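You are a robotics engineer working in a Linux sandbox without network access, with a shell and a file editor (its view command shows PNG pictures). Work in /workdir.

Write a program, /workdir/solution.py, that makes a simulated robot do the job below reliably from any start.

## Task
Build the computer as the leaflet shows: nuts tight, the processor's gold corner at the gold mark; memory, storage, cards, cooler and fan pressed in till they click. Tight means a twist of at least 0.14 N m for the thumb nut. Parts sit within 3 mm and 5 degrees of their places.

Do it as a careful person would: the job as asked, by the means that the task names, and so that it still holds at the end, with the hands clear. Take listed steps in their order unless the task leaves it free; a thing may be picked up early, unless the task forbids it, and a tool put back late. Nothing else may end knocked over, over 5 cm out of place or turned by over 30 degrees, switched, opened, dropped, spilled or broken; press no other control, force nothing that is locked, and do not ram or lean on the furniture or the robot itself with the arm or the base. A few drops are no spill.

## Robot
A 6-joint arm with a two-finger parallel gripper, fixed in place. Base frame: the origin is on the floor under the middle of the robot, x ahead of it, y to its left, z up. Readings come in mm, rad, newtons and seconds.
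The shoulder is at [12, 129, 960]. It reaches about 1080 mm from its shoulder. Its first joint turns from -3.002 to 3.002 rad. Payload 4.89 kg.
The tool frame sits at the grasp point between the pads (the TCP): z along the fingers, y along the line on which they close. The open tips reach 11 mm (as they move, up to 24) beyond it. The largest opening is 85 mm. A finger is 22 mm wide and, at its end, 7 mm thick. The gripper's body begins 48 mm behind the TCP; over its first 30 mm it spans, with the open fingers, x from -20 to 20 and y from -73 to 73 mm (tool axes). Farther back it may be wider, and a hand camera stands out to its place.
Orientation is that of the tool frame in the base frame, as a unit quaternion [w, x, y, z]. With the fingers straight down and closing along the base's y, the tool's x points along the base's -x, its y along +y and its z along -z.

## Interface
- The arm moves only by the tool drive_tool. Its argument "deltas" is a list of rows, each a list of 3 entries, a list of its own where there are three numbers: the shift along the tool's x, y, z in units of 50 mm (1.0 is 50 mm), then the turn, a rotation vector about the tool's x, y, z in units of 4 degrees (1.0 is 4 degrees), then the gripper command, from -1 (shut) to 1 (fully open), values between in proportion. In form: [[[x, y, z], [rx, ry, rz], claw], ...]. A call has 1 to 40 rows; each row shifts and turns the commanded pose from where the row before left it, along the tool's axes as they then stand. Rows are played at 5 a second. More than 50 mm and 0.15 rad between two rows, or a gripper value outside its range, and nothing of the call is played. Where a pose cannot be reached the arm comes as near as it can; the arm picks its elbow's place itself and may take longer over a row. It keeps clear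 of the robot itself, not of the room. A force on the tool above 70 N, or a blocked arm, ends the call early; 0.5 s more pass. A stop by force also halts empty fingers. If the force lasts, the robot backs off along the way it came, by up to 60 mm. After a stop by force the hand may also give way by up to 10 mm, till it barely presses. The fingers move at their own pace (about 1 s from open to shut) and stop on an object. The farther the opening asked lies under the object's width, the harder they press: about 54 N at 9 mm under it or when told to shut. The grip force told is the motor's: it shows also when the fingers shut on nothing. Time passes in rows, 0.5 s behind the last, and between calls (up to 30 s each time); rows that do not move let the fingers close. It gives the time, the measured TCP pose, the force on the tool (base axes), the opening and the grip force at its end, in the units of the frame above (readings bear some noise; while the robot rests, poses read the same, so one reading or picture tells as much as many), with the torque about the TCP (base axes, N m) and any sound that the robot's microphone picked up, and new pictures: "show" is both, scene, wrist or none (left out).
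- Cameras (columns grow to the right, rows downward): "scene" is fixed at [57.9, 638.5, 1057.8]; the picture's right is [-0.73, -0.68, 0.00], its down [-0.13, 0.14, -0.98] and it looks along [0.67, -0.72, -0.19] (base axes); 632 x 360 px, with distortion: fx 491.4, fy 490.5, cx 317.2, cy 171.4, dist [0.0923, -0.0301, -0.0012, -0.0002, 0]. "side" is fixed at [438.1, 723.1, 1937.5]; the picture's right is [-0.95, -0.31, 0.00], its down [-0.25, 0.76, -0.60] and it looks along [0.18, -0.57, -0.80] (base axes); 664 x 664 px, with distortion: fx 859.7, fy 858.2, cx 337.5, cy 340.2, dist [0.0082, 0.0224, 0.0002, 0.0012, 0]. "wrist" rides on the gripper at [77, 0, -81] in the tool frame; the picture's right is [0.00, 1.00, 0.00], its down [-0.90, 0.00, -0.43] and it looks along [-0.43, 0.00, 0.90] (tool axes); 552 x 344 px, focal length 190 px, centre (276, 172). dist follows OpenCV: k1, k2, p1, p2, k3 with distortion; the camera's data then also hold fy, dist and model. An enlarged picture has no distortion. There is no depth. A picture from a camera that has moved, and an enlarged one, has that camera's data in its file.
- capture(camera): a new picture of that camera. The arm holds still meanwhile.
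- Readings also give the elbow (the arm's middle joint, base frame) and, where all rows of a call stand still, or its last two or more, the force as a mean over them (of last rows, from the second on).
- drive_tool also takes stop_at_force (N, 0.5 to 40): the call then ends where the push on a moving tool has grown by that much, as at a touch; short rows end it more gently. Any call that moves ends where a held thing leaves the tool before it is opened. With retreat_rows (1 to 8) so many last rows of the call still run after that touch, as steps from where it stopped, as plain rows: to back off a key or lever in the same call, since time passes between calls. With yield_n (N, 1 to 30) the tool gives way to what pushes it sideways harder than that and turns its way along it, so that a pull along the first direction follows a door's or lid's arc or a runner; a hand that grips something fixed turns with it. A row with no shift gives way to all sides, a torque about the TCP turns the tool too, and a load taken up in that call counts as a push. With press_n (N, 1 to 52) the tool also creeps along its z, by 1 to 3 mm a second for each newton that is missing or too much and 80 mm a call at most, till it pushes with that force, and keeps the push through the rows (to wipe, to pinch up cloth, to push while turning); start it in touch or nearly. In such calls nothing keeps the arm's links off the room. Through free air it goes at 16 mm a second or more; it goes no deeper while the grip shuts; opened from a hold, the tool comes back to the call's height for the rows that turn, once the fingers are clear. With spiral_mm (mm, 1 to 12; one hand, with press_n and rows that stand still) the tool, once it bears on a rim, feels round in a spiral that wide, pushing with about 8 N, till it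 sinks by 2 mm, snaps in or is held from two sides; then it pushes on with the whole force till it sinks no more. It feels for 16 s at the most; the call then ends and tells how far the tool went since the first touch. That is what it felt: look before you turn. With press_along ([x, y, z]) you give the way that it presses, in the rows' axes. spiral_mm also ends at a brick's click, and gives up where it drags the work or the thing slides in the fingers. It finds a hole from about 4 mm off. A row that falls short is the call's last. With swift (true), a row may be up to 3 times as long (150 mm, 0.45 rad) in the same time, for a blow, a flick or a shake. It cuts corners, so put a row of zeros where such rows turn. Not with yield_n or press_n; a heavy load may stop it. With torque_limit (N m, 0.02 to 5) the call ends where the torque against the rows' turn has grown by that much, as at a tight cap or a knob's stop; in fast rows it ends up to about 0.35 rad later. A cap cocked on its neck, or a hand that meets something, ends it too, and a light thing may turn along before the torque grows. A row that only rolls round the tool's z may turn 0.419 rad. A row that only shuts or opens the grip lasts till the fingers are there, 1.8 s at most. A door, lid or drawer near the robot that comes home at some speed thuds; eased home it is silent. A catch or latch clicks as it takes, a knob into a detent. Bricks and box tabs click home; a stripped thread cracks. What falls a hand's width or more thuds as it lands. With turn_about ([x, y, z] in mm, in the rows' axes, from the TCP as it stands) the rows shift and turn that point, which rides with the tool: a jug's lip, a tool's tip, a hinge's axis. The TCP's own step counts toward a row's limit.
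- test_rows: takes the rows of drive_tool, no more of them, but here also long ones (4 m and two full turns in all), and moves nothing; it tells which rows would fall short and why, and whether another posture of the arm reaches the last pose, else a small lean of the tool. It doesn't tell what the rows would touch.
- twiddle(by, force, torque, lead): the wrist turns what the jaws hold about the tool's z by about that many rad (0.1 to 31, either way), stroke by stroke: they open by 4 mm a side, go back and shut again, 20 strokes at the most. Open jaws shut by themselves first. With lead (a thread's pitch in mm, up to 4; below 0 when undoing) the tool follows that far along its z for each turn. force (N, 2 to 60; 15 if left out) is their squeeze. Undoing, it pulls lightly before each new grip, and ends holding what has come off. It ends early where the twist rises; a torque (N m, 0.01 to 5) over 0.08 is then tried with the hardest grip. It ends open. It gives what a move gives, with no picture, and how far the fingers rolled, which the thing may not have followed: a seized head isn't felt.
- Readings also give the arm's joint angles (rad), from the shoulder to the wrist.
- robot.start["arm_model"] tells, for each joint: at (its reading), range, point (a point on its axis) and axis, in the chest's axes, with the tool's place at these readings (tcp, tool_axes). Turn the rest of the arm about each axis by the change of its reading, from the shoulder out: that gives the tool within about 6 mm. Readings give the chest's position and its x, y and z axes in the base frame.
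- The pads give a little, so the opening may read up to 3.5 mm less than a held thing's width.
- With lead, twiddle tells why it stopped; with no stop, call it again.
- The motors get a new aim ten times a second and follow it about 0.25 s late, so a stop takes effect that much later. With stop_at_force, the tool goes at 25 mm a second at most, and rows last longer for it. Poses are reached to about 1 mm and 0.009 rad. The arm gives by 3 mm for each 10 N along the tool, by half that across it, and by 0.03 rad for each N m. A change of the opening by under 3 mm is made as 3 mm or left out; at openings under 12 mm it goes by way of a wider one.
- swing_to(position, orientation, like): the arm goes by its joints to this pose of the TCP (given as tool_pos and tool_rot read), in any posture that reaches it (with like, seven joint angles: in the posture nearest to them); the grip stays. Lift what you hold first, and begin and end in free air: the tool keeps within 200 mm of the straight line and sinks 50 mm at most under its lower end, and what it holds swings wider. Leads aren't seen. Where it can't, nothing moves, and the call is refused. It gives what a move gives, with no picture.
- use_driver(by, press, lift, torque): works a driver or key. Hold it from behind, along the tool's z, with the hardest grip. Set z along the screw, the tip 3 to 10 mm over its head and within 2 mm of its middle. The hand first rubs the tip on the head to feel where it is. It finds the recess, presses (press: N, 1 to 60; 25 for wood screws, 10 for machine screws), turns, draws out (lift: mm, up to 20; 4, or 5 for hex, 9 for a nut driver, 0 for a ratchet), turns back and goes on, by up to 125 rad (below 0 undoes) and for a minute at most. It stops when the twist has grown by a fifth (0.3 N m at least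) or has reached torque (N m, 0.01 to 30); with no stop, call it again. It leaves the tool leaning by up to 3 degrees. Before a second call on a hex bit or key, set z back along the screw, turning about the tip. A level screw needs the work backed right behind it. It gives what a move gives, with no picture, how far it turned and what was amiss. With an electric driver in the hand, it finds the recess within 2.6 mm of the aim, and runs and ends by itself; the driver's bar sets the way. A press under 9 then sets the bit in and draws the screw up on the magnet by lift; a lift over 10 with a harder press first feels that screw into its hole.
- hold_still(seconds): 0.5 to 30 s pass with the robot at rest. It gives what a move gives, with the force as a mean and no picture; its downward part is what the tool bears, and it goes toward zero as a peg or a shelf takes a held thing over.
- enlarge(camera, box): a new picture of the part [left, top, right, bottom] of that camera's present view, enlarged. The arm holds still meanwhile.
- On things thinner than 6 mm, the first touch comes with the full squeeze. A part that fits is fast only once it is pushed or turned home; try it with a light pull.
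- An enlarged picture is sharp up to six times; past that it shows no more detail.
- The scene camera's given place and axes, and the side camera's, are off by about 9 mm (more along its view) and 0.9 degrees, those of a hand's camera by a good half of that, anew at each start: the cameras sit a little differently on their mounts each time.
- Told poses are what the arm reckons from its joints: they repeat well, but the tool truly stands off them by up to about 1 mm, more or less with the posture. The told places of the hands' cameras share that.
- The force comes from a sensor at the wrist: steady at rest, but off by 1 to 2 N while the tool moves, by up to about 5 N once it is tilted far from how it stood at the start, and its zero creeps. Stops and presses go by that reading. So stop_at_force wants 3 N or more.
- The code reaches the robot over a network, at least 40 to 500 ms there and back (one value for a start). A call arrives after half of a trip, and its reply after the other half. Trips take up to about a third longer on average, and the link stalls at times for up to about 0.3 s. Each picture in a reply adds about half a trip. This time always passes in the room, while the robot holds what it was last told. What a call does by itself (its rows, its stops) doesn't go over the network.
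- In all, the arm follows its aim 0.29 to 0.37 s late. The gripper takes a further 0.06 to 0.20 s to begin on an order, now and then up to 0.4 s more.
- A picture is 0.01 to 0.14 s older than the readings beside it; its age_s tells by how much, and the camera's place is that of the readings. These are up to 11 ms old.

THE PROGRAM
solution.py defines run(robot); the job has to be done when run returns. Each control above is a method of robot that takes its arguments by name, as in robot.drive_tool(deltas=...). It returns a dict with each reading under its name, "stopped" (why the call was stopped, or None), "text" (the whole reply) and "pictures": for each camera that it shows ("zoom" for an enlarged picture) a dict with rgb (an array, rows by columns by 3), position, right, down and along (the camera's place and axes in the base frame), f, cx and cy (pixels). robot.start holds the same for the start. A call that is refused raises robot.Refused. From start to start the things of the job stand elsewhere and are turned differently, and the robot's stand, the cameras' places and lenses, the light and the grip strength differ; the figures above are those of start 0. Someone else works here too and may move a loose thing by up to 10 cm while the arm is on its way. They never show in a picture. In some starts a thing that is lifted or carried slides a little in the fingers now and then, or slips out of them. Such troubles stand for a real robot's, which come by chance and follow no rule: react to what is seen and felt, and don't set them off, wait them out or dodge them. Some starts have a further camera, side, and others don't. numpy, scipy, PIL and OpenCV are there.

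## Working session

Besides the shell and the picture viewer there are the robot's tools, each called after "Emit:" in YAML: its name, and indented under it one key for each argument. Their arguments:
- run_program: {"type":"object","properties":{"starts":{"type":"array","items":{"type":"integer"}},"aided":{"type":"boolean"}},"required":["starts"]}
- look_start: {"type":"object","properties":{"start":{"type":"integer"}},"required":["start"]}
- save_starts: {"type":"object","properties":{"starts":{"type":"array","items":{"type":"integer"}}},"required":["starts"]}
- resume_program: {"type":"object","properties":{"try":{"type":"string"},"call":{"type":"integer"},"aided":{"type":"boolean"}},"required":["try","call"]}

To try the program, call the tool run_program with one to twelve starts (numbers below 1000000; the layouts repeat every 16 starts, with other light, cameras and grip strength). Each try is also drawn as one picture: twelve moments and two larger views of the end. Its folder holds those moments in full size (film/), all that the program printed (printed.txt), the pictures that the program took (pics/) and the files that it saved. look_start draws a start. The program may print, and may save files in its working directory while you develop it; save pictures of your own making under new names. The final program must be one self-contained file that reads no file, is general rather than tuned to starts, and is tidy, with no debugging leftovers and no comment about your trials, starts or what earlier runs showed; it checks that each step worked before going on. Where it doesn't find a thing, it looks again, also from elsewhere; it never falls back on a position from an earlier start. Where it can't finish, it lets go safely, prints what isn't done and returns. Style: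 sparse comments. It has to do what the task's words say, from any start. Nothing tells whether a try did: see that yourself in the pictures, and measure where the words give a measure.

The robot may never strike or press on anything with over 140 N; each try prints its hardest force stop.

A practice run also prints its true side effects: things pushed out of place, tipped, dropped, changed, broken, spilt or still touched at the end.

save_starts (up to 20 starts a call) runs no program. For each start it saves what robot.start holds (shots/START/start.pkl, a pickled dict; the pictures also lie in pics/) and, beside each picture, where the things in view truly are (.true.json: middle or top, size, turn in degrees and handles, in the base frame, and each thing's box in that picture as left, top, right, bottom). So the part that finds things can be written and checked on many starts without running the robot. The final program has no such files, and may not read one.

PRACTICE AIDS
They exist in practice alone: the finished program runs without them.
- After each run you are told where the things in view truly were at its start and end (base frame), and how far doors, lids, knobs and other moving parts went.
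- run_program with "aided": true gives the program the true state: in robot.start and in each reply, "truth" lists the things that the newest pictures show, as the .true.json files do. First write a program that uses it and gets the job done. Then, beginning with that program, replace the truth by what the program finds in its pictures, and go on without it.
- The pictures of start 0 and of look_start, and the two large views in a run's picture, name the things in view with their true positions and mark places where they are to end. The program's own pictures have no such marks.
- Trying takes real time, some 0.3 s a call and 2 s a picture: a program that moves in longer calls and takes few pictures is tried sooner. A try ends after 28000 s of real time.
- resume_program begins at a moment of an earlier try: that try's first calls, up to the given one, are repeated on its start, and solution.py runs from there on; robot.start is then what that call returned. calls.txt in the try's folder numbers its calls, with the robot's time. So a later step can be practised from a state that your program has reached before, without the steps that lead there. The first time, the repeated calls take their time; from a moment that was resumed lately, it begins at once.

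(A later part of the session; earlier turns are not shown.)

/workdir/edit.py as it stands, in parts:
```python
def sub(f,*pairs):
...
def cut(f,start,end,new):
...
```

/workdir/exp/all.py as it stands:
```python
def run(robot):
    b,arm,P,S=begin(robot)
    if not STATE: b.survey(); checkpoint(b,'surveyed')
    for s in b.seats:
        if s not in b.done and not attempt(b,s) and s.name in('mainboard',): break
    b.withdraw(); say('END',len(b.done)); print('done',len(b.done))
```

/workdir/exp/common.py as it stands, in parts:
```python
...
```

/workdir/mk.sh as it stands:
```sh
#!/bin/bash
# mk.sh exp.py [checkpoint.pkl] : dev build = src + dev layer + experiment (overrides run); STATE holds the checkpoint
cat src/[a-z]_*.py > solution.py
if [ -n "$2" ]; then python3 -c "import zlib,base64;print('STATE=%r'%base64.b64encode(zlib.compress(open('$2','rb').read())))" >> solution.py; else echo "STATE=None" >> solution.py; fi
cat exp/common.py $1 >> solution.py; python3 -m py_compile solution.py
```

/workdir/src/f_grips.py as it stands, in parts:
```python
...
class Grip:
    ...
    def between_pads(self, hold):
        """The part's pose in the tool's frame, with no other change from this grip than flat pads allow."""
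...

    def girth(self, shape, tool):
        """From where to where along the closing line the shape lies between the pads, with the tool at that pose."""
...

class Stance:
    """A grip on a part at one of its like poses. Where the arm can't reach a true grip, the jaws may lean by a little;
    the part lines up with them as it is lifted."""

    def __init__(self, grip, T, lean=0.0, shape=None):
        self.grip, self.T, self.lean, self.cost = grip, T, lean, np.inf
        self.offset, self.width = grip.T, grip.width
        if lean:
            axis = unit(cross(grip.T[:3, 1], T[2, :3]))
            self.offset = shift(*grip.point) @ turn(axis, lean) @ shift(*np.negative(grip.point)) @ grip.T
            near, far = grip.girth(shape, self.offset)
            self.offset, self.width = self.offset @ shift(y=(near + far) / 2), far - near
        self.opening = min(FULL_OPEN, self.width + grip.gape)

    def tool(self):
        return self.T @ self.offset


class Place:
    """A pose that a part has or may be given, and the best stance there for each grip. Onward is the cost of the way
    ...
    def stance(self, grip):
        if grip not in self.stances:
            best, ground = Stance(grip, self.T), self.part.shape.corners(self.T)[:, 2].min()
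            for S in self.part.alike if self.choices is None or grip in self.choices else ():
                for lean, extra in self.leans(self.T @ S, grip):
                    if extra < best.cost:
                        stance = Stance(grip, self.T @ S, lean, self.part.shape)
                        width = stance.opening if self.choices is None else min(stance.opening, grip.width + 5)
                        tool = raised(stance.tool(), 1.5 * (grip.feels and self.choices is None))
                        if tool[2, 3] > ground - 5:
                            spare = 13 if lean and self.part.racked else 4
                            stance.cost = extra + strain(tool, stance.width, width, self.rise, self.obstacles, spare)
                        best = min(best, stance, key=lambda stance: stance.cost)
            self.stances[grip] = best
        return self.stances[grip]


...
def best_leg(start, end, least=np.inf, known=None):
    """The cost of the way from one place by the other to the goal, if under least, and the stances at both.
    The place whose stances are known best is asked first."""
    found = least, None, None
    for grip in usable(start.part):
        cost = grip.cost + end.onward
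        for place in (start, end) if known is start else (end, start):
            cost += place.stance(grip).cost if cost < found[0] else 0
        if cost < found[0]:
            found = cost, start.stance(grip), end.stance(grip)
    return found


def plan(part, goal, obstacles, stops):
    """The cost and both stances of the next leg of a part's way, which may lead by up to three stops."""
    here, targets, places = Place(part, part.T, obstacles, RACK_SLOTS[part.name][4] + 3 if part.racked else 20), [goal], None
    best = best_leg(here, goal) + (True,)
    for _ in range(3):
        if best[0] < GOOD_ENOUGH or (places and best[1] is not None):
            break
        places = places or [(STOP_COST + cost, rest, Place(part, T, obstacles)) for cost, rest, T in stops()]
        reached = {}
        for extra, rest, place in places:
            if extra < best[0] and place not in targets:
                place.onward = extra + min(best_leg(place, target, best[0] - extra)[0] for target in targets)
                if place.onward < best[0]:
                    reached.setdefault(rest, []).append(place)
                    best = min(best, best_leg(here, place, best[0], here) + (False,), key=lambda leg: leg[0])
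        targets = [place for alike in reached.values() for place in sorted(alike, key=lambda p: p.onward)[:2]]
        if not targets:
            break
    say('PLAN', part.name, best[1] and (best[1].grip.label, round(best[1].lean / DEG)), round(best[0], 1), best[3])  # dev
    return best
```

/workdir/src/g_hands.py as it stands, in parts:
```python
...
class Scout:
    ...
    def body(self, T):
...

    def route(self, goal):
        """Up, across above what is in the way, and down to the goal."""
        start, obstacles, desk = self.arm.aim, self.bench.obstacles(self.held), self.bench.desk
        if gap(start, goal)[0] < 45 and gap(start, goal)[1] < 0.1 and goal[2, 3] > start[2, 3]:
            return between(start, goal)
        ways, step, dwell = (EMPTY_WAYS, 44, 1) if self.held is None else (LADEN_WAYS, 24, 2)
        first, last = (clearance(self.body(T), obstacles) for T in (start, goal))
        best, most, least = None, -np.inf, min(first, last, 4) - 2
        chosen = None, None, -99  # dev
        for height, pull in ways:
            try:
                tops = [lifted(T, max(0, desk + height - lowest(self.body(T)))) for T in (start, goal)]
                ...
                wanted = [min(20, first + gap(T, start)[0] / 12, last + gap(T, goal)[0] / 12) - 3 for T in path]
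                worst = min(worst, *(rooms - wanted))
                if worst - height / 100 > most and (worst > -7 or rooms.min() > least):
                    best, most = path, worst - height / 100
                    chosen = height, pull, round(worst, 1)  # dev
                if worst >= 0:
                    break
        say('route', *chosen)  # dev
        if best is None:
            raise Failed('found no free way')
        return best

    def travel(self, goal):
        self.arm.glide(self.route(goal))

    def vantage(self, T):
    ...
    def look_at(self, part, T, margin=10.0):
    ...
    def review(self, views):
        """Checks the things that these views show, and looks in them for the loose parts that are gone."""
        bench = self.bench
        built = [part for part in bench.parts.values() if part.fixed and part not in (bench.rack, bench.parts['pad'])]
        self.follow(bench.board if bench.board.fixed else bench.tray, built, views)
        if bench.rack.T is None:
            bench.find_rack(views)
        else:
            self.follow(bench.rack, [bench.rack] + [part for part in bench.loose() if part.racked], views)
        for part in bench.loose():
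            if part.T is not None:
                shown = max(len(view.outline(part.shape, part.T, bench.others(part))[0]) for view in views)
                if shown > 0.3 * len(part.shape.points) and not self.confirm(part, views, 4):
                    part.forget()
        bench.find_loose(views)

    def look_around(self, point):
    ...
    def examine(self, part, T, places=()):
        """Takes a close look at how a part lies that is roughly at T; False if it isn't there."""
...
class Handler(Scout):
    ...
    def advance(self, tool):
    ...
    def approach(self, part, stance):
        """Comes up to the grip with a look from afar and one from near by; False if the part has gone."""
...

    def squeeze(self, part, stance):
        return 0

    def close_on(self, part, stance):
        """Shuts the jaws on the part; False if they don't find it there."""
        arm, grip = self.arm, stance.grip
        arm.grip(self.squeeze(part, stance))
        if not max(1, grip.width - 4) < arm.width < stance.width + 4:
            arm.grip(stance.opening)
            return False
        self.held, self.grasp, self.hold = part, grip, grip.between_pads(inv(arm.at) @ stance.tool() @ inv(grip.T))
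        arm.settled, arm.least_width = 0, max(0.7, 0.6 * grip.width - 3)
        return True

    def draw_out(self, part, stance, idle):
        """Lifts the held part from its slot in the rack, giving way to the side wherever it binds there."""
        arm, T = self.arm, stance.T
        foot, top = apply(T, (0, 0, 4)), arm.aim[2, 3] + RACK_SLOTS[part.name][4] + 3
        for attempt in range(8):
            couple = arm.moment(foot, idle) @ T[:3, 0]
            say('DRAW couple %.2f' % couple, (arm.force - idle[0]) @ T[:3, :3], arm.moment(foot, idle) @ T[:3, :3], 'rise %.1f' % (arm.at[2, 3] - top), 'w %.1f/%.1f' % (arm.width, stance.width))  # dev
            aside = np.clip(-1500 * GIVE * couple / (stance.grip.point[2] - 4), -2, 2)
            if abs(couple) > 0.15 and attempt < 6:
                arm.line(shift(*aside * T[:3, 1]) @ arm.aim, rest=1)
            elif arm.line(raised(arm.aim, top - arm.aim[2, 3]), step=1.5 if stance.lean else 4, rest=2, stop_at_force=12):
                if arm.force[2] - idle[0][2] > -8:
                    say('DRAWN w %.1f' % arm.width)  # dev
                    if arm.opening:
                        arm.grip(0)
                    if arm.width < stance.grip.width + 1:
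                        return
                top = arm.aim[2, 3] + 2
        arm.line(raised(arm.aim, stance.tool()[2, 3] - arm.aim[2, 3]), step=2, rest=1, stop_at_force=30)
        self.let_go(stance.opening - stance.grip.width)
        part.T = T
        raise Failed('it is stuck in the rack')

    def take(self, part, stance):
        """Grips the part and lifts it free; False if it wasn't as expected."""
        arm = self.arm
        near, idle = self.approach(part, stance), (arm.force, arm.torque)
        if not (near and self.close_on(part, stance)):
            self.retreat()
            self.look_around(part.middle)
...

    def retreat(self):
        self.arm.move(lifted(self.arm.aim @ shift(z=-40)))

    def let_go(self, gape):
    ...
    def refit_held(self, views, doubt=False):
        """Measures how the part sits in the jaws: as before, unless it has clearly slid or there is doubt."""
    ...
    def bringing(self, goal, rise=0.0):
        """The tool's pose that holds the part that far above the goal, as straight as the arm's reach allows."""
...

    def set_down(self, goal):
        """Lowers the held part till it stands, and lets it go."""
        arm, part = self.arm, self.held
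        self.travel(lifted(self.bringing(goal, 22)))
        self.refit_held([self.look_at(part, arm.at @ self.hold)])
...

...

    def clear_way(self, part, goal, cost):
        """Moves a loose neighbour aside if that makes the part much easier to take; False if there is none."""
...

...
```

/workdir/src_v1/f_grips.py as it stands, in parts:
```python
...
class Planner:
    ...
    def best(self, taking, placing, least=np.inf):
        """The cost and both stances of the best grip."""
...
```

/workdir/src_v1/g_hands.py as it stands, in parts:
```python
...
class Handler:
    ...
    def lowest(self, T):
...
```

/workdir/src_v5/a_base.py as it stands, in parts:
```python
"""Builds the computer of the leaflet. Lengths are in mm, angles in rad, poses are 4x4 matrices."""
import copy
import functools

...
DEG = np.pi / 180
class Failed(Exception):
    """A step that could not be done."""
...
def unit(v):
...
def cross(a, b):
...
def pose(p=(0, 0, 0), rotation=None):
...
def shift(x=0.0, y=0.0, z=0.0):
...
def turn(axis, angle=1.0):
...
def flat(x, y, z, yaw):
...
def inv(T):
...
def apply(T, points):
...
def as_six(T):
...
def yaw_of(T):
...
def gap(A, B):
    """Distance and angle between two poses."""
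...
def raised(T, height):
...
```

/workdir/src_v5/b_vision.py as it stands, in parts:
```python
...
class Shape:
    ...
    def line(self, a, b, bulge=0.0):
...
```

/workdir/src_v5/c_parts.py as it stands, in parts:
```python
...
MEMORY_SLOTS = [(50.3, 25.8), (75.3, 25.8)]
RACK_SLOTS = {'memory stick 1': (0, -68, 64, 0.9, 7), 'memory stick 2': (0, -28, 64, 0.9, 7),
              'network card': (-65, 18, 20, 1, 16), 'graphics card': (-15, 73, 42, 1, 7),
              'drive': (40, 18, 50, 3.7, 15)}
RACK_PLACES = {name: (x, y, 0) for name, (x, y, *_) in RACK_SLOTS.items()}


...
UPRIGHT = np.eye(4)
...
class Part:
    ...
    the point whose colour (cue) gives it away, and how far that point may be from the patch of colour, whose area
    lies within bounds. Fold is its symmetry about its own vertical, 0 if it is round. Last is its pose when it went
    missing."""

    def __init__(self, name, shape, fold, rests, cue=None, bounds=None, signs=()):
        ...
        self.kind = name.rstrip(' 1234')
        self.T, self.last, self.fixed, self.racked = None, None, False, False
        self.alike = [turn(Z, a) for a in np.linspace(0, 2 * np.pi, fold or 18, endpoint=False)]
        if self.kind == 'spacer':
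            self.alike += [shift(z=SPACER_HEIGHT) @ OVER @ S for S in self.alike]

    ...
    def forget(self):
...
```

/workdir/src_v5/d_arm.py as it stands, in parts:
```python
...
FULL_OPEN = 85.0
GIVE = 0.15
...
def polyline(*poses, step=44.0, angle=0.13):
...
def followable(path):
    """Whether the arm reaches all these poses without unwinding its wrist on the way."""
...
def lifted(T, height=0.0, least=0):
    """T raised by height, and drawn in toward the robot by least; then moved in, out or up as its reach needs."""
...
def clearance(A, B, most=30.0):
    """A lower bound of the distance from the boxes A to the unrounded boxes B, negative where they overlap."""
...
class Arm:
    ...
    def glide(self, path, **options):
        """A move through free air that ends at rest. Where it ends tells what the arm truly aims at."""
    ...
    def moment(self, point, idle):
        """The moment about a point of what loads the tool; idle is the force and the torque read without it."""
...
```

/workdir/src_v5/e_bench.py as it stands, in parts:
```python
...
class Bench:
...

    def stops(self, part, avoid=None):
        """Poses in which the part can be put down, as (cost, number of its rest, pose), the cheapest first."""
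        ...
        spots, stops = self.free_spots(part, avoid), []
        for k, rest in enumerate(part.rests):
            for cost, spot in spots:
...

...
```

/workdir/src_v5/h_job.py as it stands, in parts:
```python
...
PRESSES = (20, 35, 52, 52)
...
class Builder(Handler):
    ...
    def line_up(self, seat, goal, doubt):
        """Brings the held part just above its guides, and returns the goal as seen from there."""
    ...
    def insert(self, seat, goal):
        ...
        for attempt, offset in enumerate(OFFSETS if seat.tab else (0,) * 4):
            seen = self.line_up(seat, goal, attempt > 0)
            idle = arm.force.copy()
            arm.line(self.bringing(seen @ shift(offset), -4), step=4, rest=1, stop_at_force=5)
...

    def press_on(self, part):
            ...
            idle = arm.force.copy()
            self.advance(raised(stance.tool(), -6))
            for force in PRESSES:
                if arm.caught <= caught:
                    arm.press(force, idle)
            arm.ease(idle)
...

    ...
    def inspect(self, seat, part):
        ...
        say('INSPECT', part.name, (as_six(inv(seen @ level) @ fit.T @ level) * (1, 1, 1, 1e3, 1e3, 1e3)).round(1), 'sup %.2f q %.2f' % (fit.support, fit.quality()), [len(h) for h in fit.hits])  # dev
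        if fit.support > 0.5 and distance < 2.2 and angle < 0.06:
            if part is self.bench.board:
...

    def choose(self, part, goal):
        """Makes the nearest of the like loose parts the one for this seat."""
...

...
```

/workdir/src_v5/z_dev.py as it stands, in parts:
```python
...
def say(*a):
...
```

```bash
cd /workdir && rm -rf src_v6 && cp -r src src_v6 && cat edit.py && python3 - <<'E'
from edit import *
sub('c_parts.py',"""RACK_SLOTS = {'memory stick 1': (0, -68, 64, 0.9, 7), 'memory stick 2': (0, -28, 64, 0.9, 7),
              'network card': (-65, 18, 20, 1, 16), 'graphics card': (-15, 73, 42, 1, 7),
              'drive': (40, 18, 50, 3.7, 15)}
""","""RACK_SLOTS = {'memory stick 1': (0, -68, 64, 0.9, 7), 'memory stick 2': (0, -28, 64, 0.9, 7),
              'network card': (-65, 18, 20, 1, 16), 'graphics card': (-15, 73, 42, 1, 7),
              'drive': (40, 18, 50, 3.7, 15)}
LEANING_BITES = {'memory stick': 10, 'network card': 22, 'graphics card': 9, 'drive': 14}
""")
sub('c_parts.py',"""        self.T, self.last, self.fixed, self.racked = None, None, False, False
""","""        self.T, self.last, self.fixed, self.racked = None, None, False, False
        self.misses = collections.Counter()
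""")
sub('c_parts.py',"""within bounds. Fold is its symmetry about its own vertical, 0 if it is round. Last is its pose when it went
    missing.\"\"\"""","""within bounds. Fold is its symmetry about its own vertical, 0 if it is round. Last is its pose when it went
    missing, and misses counts how often each grip has failed on it.\"\"\"""")
sub('a_base.py',"import copy\n","import collections\nimport copy\n")
cut('f_grips.py',"class Stance:","    def tool(self):",'''class Stance:
    """A grip on a part at one of its like poses. Where the arm can't reach a true grip, the jaws may lean; the part
    lines up with them as it is lifted. In the rack they then take a short bite, which wedges it less in its slot."""

    def __init__(self, grip, T, lean=0.0, part=None):
        self.grip, self.T, self.lean, self.cost = grip, T, lean, np.inf
        self.offset, self.width, self.short = grip.T, grip.width, 0.0
        if lean:
            axis = unit(cross(grip.T[:3, 1], T[2, :3]))
            self.offset = shift(*grip.point) @ turn(axis, lean) @ shift(*np.negative(grip.point)) @ grip.T
            if part.racked and abs(lean) > 5 * DEG:
                bite = (np.ptp(grip.girth(part.shape, self.offset)) - grip.width / np.cos(lean)) / abs(np.tan(lean))
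                back = max(0, bite - LEANING_BITES[part.kind])
                self.offset, self.short = self.offset @ shift(z=-back), back + 0.7 * grip.width * abs(np.sin(lean))
            near, far = grip.girth(part.shape, self.offset)
            self.offset, self.width = self.offset @ shift(y=(near + far) / 2), far - near
        self.opening = min(FULL_OPEN, self.width + grip.gape)

''')
sub('f_grips.py',"Stance(grip, self.T @ S, lean, self.part.shape)","Stance(grip, self.T @ S, lean, self.part)")
sub('f_grips.py',"        cost = grip.cost + end.onward\n","        cost = grip.cost + 2 * start.part.misses[grip] + end.onward\n")
sub('f_grips.py',"round(best[1].lean / DEG)), round","round(best[1].lean / DEG), round(best[1].short, 1)), round")
sub('e_bench.py',"def stops(self, part, avoid=None):","def stops(self, part, avoid=None, rests=None):")
sub('e_bench.py',"for k, rest in enumerate(part.rests):","for k, rest in enumerate(rests or part.rests):")

sub('g_hands.py',"""    def route(self, goal):
        \"\"\"Up, across above what is in the way, and down to the goal.\"\"\"
        start, obstacles, desk = self.arm.aim, self.bench.obstacles(self.held), self.bench.desk
""","""    def route(self, start, goal):
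        \"\"\"Up, across above what is in the way, and down to the goal; None if no such way is free.\"\"\"
        obstacles, desk = self.bench.obstacles(self.held), self.bench.desk
""")
sub('g_hands.py',"""        if best is None:
            raise Failed('found no free way')
        return best

    def travel(self, goal):
        self.arm.glide(self.route(goal))
""","""        return best

    def sidestep(self, T):
        \"\"\"The pose near T from which the way up is clearest.\"\"\"
        obstacles = self.bench.obstacles(self.held)

        def room(aside):
            path = polyline(T, aside, lifted(aside, 160), step=12)
            return min(clearance(self.body(P), obstacles, 10) for P in path) - gap(T, aside)[0] / 20

        steps = [shift(r * np.cos(a), r * np.sin(a)) @ T for r in (25, 60) for a in np.arange(8) * np.pi / 4]
        return max([T] + [aside for aside in steps if followable([T, aside])], key=room)

    def travel(self, goal):
        start = self.arm.aim
        path = self.route(start, goal)
        if path is None:
            first, last = self.sidestep(start), self.sidestep(goal)
            path = self.route(first, last)
            if path is None:
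                raise Failed('found no free way')
            path = polyline(start, first, step=24) + path + polyline(last, goal, step=24)
        self.arm.glide(path)
""")
sub('g_hands.py',"""        built = [part for part in bench.parts.values() if part.fixed and part not in (bench.rack, bench.parts['pad'])]
""","""        built = [part for part in bench.parts.values() if part.fixed and part.T is not None and part is not bench.rack]
""")
cut('g_hands.py',"    def squeeze(self","    def retreat(self)",'''    def close_on(self, part, stance):
        """Shuts the jaws on the part, lightly if they lean on it in the rack; False if they don't find it there."""
        arm, grip = self.arm, stance.grip
        arm.grip(grip.width - 1.5 if stance.short else 0)
        if not max(1, grip.width - 4) < arm.width < stance.width + 4:
            arm.grip(stance.opening)
            return False
        self.held, self.grasp = part, grip
        self.hold = grip.between_pads(inv(arm.at) @ stance.tool() @ shift(z=stance.short) @ inv(grip.T))
        arm.settled, arm.least_width = 0, max(0.7, 0.6 * grip.width - 3, arm.opening + 0.3 * bool(arm.opening))
        return True

    def draw_out(self, part, stance, idle):
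        """Lifts the held part from its slot in the rack, giving way to the side wherever it binds there."""
        arm, T = self.arm, stance.T
        foot, top, yielded = apply(T, (0, 0, 4)), arm.at[2, 3] + RACK_SLOTS[part.name][4] + 3, 0
        for _ in range(24):
            couple = arm.moment(foot, idle) @ T[:3, 0]
            say('DRAW couple %.2f' % couple, (arm.force - idle[0]) @ T[:3, :3], arm.moment(foot, idle) @ T[:3, :3], 'rise %.1f' % (arm.at[2, 3] - top), 'w %.1f/%.1f' % (arm.width, stance.width))  # dev
            yielded = yielded + 1 if abs(couple) > 0.17 and yielded < 5 else 0
            if yielded:
                aside = np.clip(-2000 * GIVE * couple / (stance.grip.point[2] - 4), -2.5, 2.5)
                arm.line(shift(*aside * T[:3, 1]) @ arm.aim, rest=1)
                continue
            rise = max(3, top - arm.at[2, 3])
            arm.line(raised(arm.aim, rise), step=1.5 if stance.lean else 4, rest=2, stop_at_force=12)
            load = arm.force - idle[0]
            if arm.at[2, 3] > top - 2 and np.linalg.norm(load) < 8:
                if arm.opening:
                    self.clench()
                say('DRAWN w %.1f' % arm.width)  # dev
                if arm.width < stance.grip.width + 2:
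                    return
            if load[2] < -35 or arm.at[2, 3] > top + 15:
                break
        arm.line(raised(arm.aim, stance.tool()[2, 3] - arm.aim[2, 3]), step=2, rest=1, stop_at_force=30)
        self.let_go(stance.opening - stance.grip.width)
        part.T = T
        part.misses[stance.grip] += 1
        raise Failed('it is stuck in the rack')

    def clench(self):
        self.arm.least_width = max(0.7, 0.6 * self.grasp.width - 3)
        self.arm.grip(0)

    def lift(self):
        arm, obstacles = self.arm, self.bench.obstacles(self.held)
        heights = [h for h in (20, 30, 45) if clearance(self.load(raised(arm.at, h)), obstacles) > 2]
        if not arm.line(lifted(arm.aim, min(heights, default=20)), step=10, rest=2):
            raise Failed('it could not be lifted')

    def take(self, part, stance):
        """Grips the part and lifts it free; False if it wasn't as expected."""
        arm = self.arm
        near, idle = self.approach(part, stance), (arm.force, arm.torque)
        if not (near and self.close_on(part, stance)):
            part.misses[stance.grip] += near or bool(arm.stopped)
            self.retreat()
            self.look_around(part.middle)
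            return False
        if part.racked:
            self.draw_out(part, stance, idle)
        part.racked = False
        self.lift()
        if stance.short > 4:
            self.firm_up()
        return True

''')
cut('g_hands.py',"    def set_down(self, goal):","    def clear_way(",'''    def lower(self, goal):
        """Brings the held part down at the goal till it touches; returns the pose in which it stands there."""
        arm, part = self.arm, self.held
        self.travel(lifted(self.bringing(goal, 22)))
        self.refit_held([self.look_at(part, arm.at @ self.hold)])
        self.advance(lifted(self.bringing(goal, 18)))
        arm.line(self.bringing(goal, -12), step=4, rest=1, stop_at_force=4)
        T = arm.at @ self.hold
        return flat(*T[:2, 3], goal[2, 3], yaw_of(T @ inv(goal))) @ pose(rotation=goal[:3, :3])

    def set_down(self, goal):
        part, T = self.held, self.lower(goal)
        self.let_go(self.grasp.gape)
        part.T = T
        self.retreat()

    def spot(self, rests):
        """The nearest pose, in one of these rests, in which the held part can be put down with its grip; or None."""
        part = self.held
        part.T, obstacles = self.arm.at @ self.hold, self.bench.obstacles(part)
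        stances = (Place(part, T, obstacles).stance(self.grasp) for _, _, T in self.bench.stops(part, rests=rests))
        return next((stance.T for stance in stances if stance.cost < np.inf), None)

    def firm_up(self):
        """Stands a held card on the desk and slides the loosened jaws along it to where they should grip."""
        part, goal = self.held, self.spot([UPRIGHT])
        if goal is not None:
            stance = Stance(self.grasp, self.lower(goal))
            say('FIRM_UP', as_six(inv(self.arm.at) @ stance.tool()))  # dev
            self.let_go(4)
            self.advance(stance.tool())
            if not self.close_on(part, stance):
                part.forget()
                raise Failed('it fell over')
            self.lift()

    def put_away(self):
        """Puts the held part down on the desk: so that it stays as it is put if its grip allows that."""
        arm, part = self.arm, self.held
        for rests in (part.rests, [UPRIGHT]):
            goal = self.spot(rests)
            if goal is not None:
                return self.set_down(goal)
        arm.line(raised(arm.aim, self.bench.desk - lowest(self.body(arm.aim))), step=5, rest=1, stop_at_force=4)
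        self.let_go(self.grasp.gape)
        part.forget()
        self.retreat()

''')
sub('h_job.py',"""            seen = self.line_up(seat, goal, attempt > 0)
""","""            if seat.tab and attempt == 3:
                self.firm_up()
            seen = self.line_up(seat, goal, attempt > 0)
""")
sub('h_job.py',"""            self.advance(raised(stance.tool(), -6))
            for force in PRESSES:
                if arm.caught <= caught:
""","""            touched = not self.advance(raised(stance.tool(), -7))
            for force in PRESSES:
                if touched and arm.caught <= caught:
""")
cut('h_job.py',"        if fit.support > 0.5 and distance < 2.2","    def choose(",'''        if fit.support > 0.5 and distance < 2.2 and angle < 0.07:
            if part is self.bench.board:
                part.T = flat(*fit.T[:3, 3], yaw_of(fit.T))
        elif not seat.clicks and part.kind != 'nut':
            place = inv(self.goal(seat)) @ goal
            part.T, part.fixed = None, True
            self.look_around(goal[:3, 3])
            part.T = goal = self.goal(seat) @ place
            if self.examine(part, goal):
                off = min(np.max(np.divide(gap(goal @ S, part.T), (3, 0.08 if part.fold else 0.3))) for S in part.alike)
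                say('EXAMINED', part.name, round(off, 2))  # dev
                if off > 1:
                    part.fixed = False
                    raise Failed('it is not in its seat')
                part.T = goal

''')
E
grep -n "pad" src/e_bench.py src/g_hands.py | grep -v "pads" | head
```

```text
def sub(f,*pairs):
    f='/workdir/src/'+f; s=open(f).read()
    for a,b in zip(pairs[::2],pairs[1::2]):
        assert a in s,(f,a); s=s.replace(a,b)
    open(f,'w').write(s)
def cut(f,start,end,new):
    f='/workdir/src/'+f; s=open(f).read(); a=s.index(start); b=s.index(end,a) if end else len(s); open(f,'w').write(s[:a]+new+s[b:])
src/e_bench.py:86:        grounds = self.tray, self.rack, self.board, self.parts['pad']
src/e_bench.py:154:        pad = self.parts['pad']
src/e_bench.py:157:                fit = self.find_on_pad(views) if part.name == 'processor' and pad.T is not None else None
src/e_bench.py:174:    def find_on_pad(self, views):
src/e_bench.py:175:        processor, pad = self.parts['processor'], self.parts['pad']
src/e_bench.py:176:        fits = [Fit(processor.shape, pad.T @ flat(0, 0, PAD_HEIGHT, k * np.pi / 2), views, PLANAR, self.others(processor))
```

```bash
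cd /workdir && python3 - <<'E'
from edit import *
sub('h_job.py',"""            place = inv(self.goal(seat)) @ goal
            part.T, part.fixed = None, True
            self.look_around(goal[:3, 3])
            part.T = goal = self.goal(seat) @ place
""","""            self.look_around(goal[:3, 3])
            goal = part.T
""")
E
grep -n "fixed" src/[a-h]*.py | grep -v "^src/h_job"; cat dev.py | head -60; ls runs/024_start66 | head -30; cat exp/mock.py | head -70
```

```text
src/c_parts.py:160:        self.T, self.last, self.fixed, self.racked = None, None, False, False
src/d_arm.py:307:        """A picture of these points from the fixed camera, with a mount of its own."""
src/e_bench.py:15:        self.tray.fixed = self.rack.fixed = True
src/e_bench.py:23:        return [part for part in self.parts.values() if not part.fixed]
src/g_hands.py:128:        """Finds the fixed camera's true place from its view of the work."""
src/g_hands.py:130:        work = bench.board if bench.board.fixed else bench.tray
src/g_hands.py:194:        built = [part for part in bench.parts.values() if part.fixed and part.T is not None and part is not bench.rack]
src/g_hands.py:195:        self.follow(bench.board if bench.board.fixed else bench.tray, built, views)
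import pickle, glob, sys, os, time, json
from PIL import Image, ImageDraw
from util import sheet
def log(*a): pass
def say(*a): pass
def checkpoint(*a): pass
LENSES={}
for f in sorted(glob.glob('/workdir/src/[a-y]_*.py')): exec(compile(open(f).read(),f,'exec'))
np.set_printoptions(precision=2,suppress=True,linewidth=160)
def draw(view,items,k=1,others=(),crop=None):
    im=cv2.resize(view.rgb,None,fx=k,fy=k,interpolation=cv2.INTER_CUBIC); allp=[]
    for i,(s,T) in enumerate(items):
        pts,_=view.outline(s,T,list(others)+[it for j,it in enumerate(items) if j!=i])
        uv=(view.project(apply(T,pts))+0.5)*k-0.5; allp.append(uv)
        for u in uv: cv2.circle(im,tuple(np.round(u*16).astype(int)),12,[(255,0,255),(0,255,255),(255,255,0)][i%3],-1,cv2.LINE_AA,4)
    if crop is not None and len(np.vstack(allp)):
        a=np.vstack(allp); lo=np.maximum(a.min(0)-crop,0).astype(int); hi=(a.max(0)+crop).astype(int); im=im[lo[1]:hi[1],lo[0]:hi[0]]
    return im
def rectify(view,T,x0,x1,y0,y1,s,step=10):
    xs=x0+(np.arange(int((x1-x0)*s))+.5)/s; ys=y1-(np.arange(int((y1-y0)*s))+.5)/s
    Xg,Yg=np.meshgrid(xs,ys); uv=view.project(apply(T,np.stack([Xg,Yg,0*Xg],-1))).astype(np.float32)
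    im=Image.fromarray(cv2.remap(view.rgb,uv,None,cv2.INTER_CUBIC)); d=ImageDraw.Draw(im)
    for x in range(int(np.ceil(x0/step))*step,int(x1)+1,step):
        d.text(((x-x0)*s-6,2),str(x),fill='red')
        for y in range(int(np.ceil(y0/step))*step,int(y1)+1,step): d.rectangle([(x-x0)*s-1,(y1-y)*s-1,(x-x0)*s,(y1-y)*s],fill='red')
    for y in range(int(np.ceil(y0/step))*step,int(y1)+1,step): d.text((2,(y1-y)*s-5),str(y),fill='red')
    return np.array(im)
def tri(obs):
    A=np.zeros((3,3));b=np.zeros(3)
    for v,uv in obs:
        c=v.camera; d=unit(c[:3,:3]@np.r_[(np.array(uv)-v.centre)/v.f,1]); M=np.eye(3)-np.outer(d,d); A+=M; b+=M@c[:3,3]
    return np.linalg.solve(A,b)
def fitdims(build,P,fits,fixed=(),widths=(1.5,1,.6,.4,.25,.2),prior=3.0):
    """build(P)->Shape; fits: list of Fit (each own pose). Optimises dims and poses."""
    P=dict(P); P0=dict(P); keys=[k for k in P if k not in fixed]
    for w in widths:
      for it in range(2):
        s=build(P); D=[]
        for k in keys:
            for e in (1e-4,-1e-4):
                s2=build({**P,k:P[k]+e})
                if len(s2.points)==len(s.points): break
            D.append(((s2.points-s.points)/e,(s2.bulge-s.bulge)/e))
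        n=len(keys); N=n+6*len(fits); H=np.zeros((N,N)); g=np.zeros(N)
        for j,f in enumerate(fits):
            f.shape=s
            for v in f.views:
                eye=apply(inv(f.T),v.camera[:3,3]); side=np.cross(s.tangents,unit(s.points-eye)); side/=np.maximum(np.linalg.norm(side,axis=1),1e-6)[:,None]
                allp=s.points+s.bulge[:,None]*side
                pts,tan=v.outline(s,f.T,f.others)
                if not len(pts): continue
                from scipy.spatial import cKDTree
                idx=cKDTree(np.c_[allp,s.tangents]).query(np.c_[pts,tan])[1]
                uv,nr,sc,off,st=v.edges_near(f.T,pts,tan,3*w+.5)
                miss=off*sc[:,None]; wt=st/(st+6)*np.exp(-.5*(miss/np.maximum(w,.7*sc)[:,None])**2); b=wt.argmax(1); r=np.arange(len(pts)); miss=miss[r,b]; wt=wt[r,b]/.25
                tc=inv(v.camera)@f.T; loc=apply(tc,pts); own=np.c_[nr,-(nr*loc[:,:2]).sum(1)/loc[:,2]]@tc[:3,:3]
                J=np.zeros((len(pts),N))
                for i,(dp,db) in enumerate(D): J[:,i]=((dp[idx]+db[idx,None]*side[idx])*own).sum(1)
                J[:,n+6*j:n+6*j+6]=np.c_[own,np.cross(pts,own)]
                H+=J.T@(J*wt[:,None]); g+=J.T@(miss*wt)
calls.txt
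cp026.pkl
cp033.pkl
cp044.pkl
cp051.pkl
cp069.pkl
cp077.pkl
cp089.pkl
cp097.pkl
cp109.pkl
cp117.pkl
cp131.pkl
cp138.pkl
cp151.pkl
cp169.pkl
cp209.pkl
cp252.pkl
cp261.pkl
cp276.pkl
cp290.pkl
cp307.pkl
cp323.pkl
cp343.pkl
cp352.pkl
cp362.pkl
film
film.png
h036.pkl
h055.pkl
h081.pkl
"""kinematic mock: checks plans, routes and reach without pictures"""
from dev import *
import dev, traceback
from exp.plan_test import bench_from
class Fake:
    class Refused(Exception): pass
    def __init__(s): s.T=pose((444.8,284.7,1085.5))@DOWN; s.w=85.; s.t=0; s.calls=0; s.b=None; s.grabw=0; s.worst=(99,''); s.turned=0; s.tq=0; s.F=0; s.tag=''
    def reply(s,stopped=None,text=''):
        x,y,z,w=Rotation.from_matrix(s.T[:3,:3]).as_quat()
        return dict(tool_rot=[w,x,y,z],tool_pos=s.T[:3,3],width=s.w,text=text,stopped=stopped,ft_force=[0.,0.,s.F],wrist_torque=[0.,0.,s.tq*(s.w<=s.grabw)],grip_force=0)
    def drive_tool(s,deltas,**o):
        s.calls+=1; s.t+=.8; b=s.b; text=''; s.F=o.get('press_n',0)
        assert 1<=len(deltas)<=40
        for d,r,c in deltas:
            d=np.array(d)*50; r=np.array(r)*4*DEG; lim=.419 if np.abs(r[:2]).max()<1e-3 else .15
            if np.linalg.norm(d)>50 or np.linalg.norm(r)>lim: raise s.Refused('row %s %s'%(d,r))
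            A=s.T; s.T=s.T@nudge(np.r_[d,r]); s.t+=.2; want=(c+1)*42.5; s.w=max(want,s.grabw) if want<s.grabw else want
            p=posture(s.T)
            if p is None or abs(p[0][5])>3.05: print('   UNREACH',s.tag,s.T[:3,3].round(),s.T[:3,2].round(2))
            if s.tag.startswith('tighten') and want<s.grabw:
                s.turned-=wrap(yaw_of(s.T@inv(A))); s.tq=max(0,(s.turned-38)*.3)
                if 'torque_limit' in o and s.tq>.25: return s.reply('torque')
            if s.floor is not None and b.held is not None and 'stop_at_force' in o and (s.T@b.hold)[2,3]<s.floor:
                s.T=raised(s.T,s.floor-(s.T@b.hold)[2,3]); return s.reply('touch')
            if p is not None and 'stop_at_force' not in o and 'press_n' not in o and not s.tag.startswith('tighten'):
                c=clearance(robot_boxes(s.T,s.w),b.bench.obstacles(b.held,s.target),5)
                if c<s.worst[0]: s.worst=(round(c,1),s.tag)
        if o.get('press_n',0)>30 and s.clicks: text='heard: snap'; s.clicks=False
        return s.reply(None,text)
class Mock(Builder):
    def __init__(s,bench):
        f=Fake(); f.floor=f.target=None; f.clicks=False; pic=dict(rgb=np.zeros((9,9,3)),f=1,cx=0,cy=0,position=(0,0,0),right=X,down=Y,along=Z)
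        f.start=dict(f.reply(),pictures=dict(wrist=pic,scene=pic)); super().__init__(f); s.f=f; f.b=s; s.bench=bench; s.legs=[]
        s.arm.look_at=lambda *a:None
    def confirm(s,*a): return True
    def review(s,v): pass
    def refit_held(s,v,d=0): s.held.T=s.arm.at@s.hold
    def sight(s,seat,part,goal,T): return [],goal
    def inspect(s,*a): pass
    def place_scene_camera(s): pass
    def touch_down(s,part,st): s.arm.line(st.tool(),stop_at_force=3); return True
    def take(s,part,st):
        s.f.tag='take '+part.name; s.f.target=part; s.legs.append((part.name,st.grip.label,round(st.lean/DEG))); return super().take(part,st)
    def close_on(s,part,st): s.f.grabw=st.grip.width; return super().close_on(part,st)
    def set_down(s,goal): s.f.tag='set_down '+s.held.name; s.f.floor=goal[2,3]; super().set_down(goal); s.f.floor=None
    def insert(s,seat,goal):
        s.f.tag='insert '+seat.name; s.f.floor=goal[2,3]+(6 if 'nut' in seat.name else 0); s.f.clicks=seat.clicks; r=super().insert(seat,goal); s.f.floor=None; return r
    def tighten(s,part,th): s.f.tag='tighten '+part.name; s.f.turned=0; super().tighten(part,th); s.f.tq=0
CPS={int(r[-2:])%16:sorted(glob.glob(r+'/cp*.pkl'))[0] for r in glob.glob('/workdir/runs/020_start*')}
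def whole(k):
    b=Mock(bench_from(CPS[k])); t0=time.time()
    def say(*a):
        if a[0] in('MISHAP','REGRIP') or (a[0]=='route' and a[3]<-2): print('  ',*a,b.f.tag)
    dev.say=say
    for s in b.seats:
        try: b.complete(s)
        except Failed as e: print('  FAILED',e); b.withdraw(); b.bench.parts[s.name].fixed=True
    b.withdraw()
    print('   leans',[l for l in b.legs if l[2]]); extra=[l[0] for l,m in zip(b.legs,b.legs[1:]) if l[0]==m[0]]+(['PSU moved'] if sum(l[0]=='power supply' for l in b.legs)>1 else [])
    print('layout',k,'time %.0f calls %d cpu %.0f'%(b.f.t,b.f.calls,time.time()-t0),'worst',b.f.worst,extra,flush=True)
```

```bash
cd /workdir && cat exp/mockall.sh; time bash exp/mockall.sh 2>&1 | tail -50; ./mk.sh exp/all.py
```

```text
for ks in "0,1,2,3,4,5" "6,8,9,12,13,14"; do (python3 - > /tmp/m_$ks.txt 2>&1 <<F
from exp.mock import *
for k in ($ks): whole(k)
F
) & done; wait; cat /tmp/m_*.txt | uniq | cut -c1-200 | head -70
   MISHAP cooler Failed('it would not click') insert cooler
   leans []
layout 0 time 890 calls 369 cpu 10 worst (np.float64(1.1), 'insert storage module') ['cooler']
   leans []
layout 1 time 897 calls 362 cpu 12 worst (np.float64(0.5), 'insert storage module') ['cooler']
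   MISHAP graphics card Failed('it would not click') insert graphics card
   leans [('graphics card', ([-25, -7, 59], [0.5, 0.0, -0.9], 'y'), 22), ('drive', ([-30, 0, 58], [0.6, 0.0, -0.8], 'y'), 12)]
layout 2 time 1064 calls 427 cpu 37 worst (np.float64(1.1), 'insert storage module') ['cooler', 'graphics card']
   leans []
layout 3 time 871 calls 351 cpu 10 worst (np.float64(1.1), 'insert storage module') []
   leans [('memory stick 1', ([0, 0, 30], [0.0, 0.0, -1.0], 'y'), -8), ('graphics card', ([-10, -7, 59], [0.6, 0.0, -0.8], 'y'), 6)]
layout 4 time 908 calls 377 cpu 21 worst (np.float64(0.6), 'take fan') ['cooler']
   route 125 0 -2.1 insert storage module
   MISHAP fan Failed('a place is out of reach') take fan
   leans []
layout 5 time 929 calls 375 cpu 32 worst (np.float64(1.1), 'insert storage module') ['cooler', 'fan', 'PSU moved']
   route 125 0 -6.0 insert storage module
   MISHAP memory stick 1 Failed('it would not click') insert memory stick 1
   MISHAP graphics card Failed('it would not click') insert graphics card
   leans [('network card', ([-9, -2, 50], [0.5, 0.0, -0.9], 'y'), 8), ('graphics card', ([-25, -7, 52], [0.4, 0.0, -0.9], 'y'), 26), ('drive', ([-30, 0, 58], [0.5, 0.0, -0.9], 'y'), 16)]
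layout 6 time 1258 calls 498 cpu 53 worst (np.float64(0.2), 'take fan') ['memory stick 1', 'cooler', 'fan', 'fan', 'graphics card']
   route 125 0 -5.8 insert storage module
   MISHAP storage module Failed('it would not click') insert storage module
   MISHAP memory stick 1 Failed('it would not click') insert memory stick 1
   leans [('memory stick 1', ([-30, 0, 30], [0.1, 0.0, -1.0], 'y'), -6), ('fan', ([2, 0, 22], [-0.9, 0.0, -0.4], 'y'), -2)]
layout 8 time 926 calls 387 cpu 20 worst (np.float64(0.5), 'insert storage module') ['storage module', 'memory stick 1']
   MISHAP storage module Failed('it would not click') insert storage module
   leans [('graphics card', ([5, -7, 52], [0.6, 0.0, -0.8], 'y'), 6)]
layout 9 time 918 calls 376 cpu 18 worst (np.float64(0.5), 'insert storage module') ['storage module']
   MISHAP storage module Failed('it would not click') insert storage module
   leans [('storage module', ([-26, 0, 17], [0.0, 0.0, -1.0], 'y'), -12)]
layout 12 time 930 calls 378 cpu 28 worst (np.float64(0.8), 'take spacer 3') ['mainboard', 'storage module']
   MISHAP memory stick 2 Failed('it would not click') insert memory stick 2
   MISHAP memory stick 2 Failed('found no way to grip it') insert memory stick 2
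  FAILED memory stick 2: found no way to grip it
   leans [('graphics card', ([5, -7, 59], [0.5, 0.0, -0.9], 'y'), 18)]
layout 13 time 1045 calls 414 cpu 72 worst (np.float64(0.7), 'take fan') ['cooler', 'fan']
   leans []
layout 14 time 853 calls 350 cpu 9 worst (np.float64(1.1), 'insert storage module') []
real	3m21.453s
user	5m20.699s
sys	0m0.517s
```

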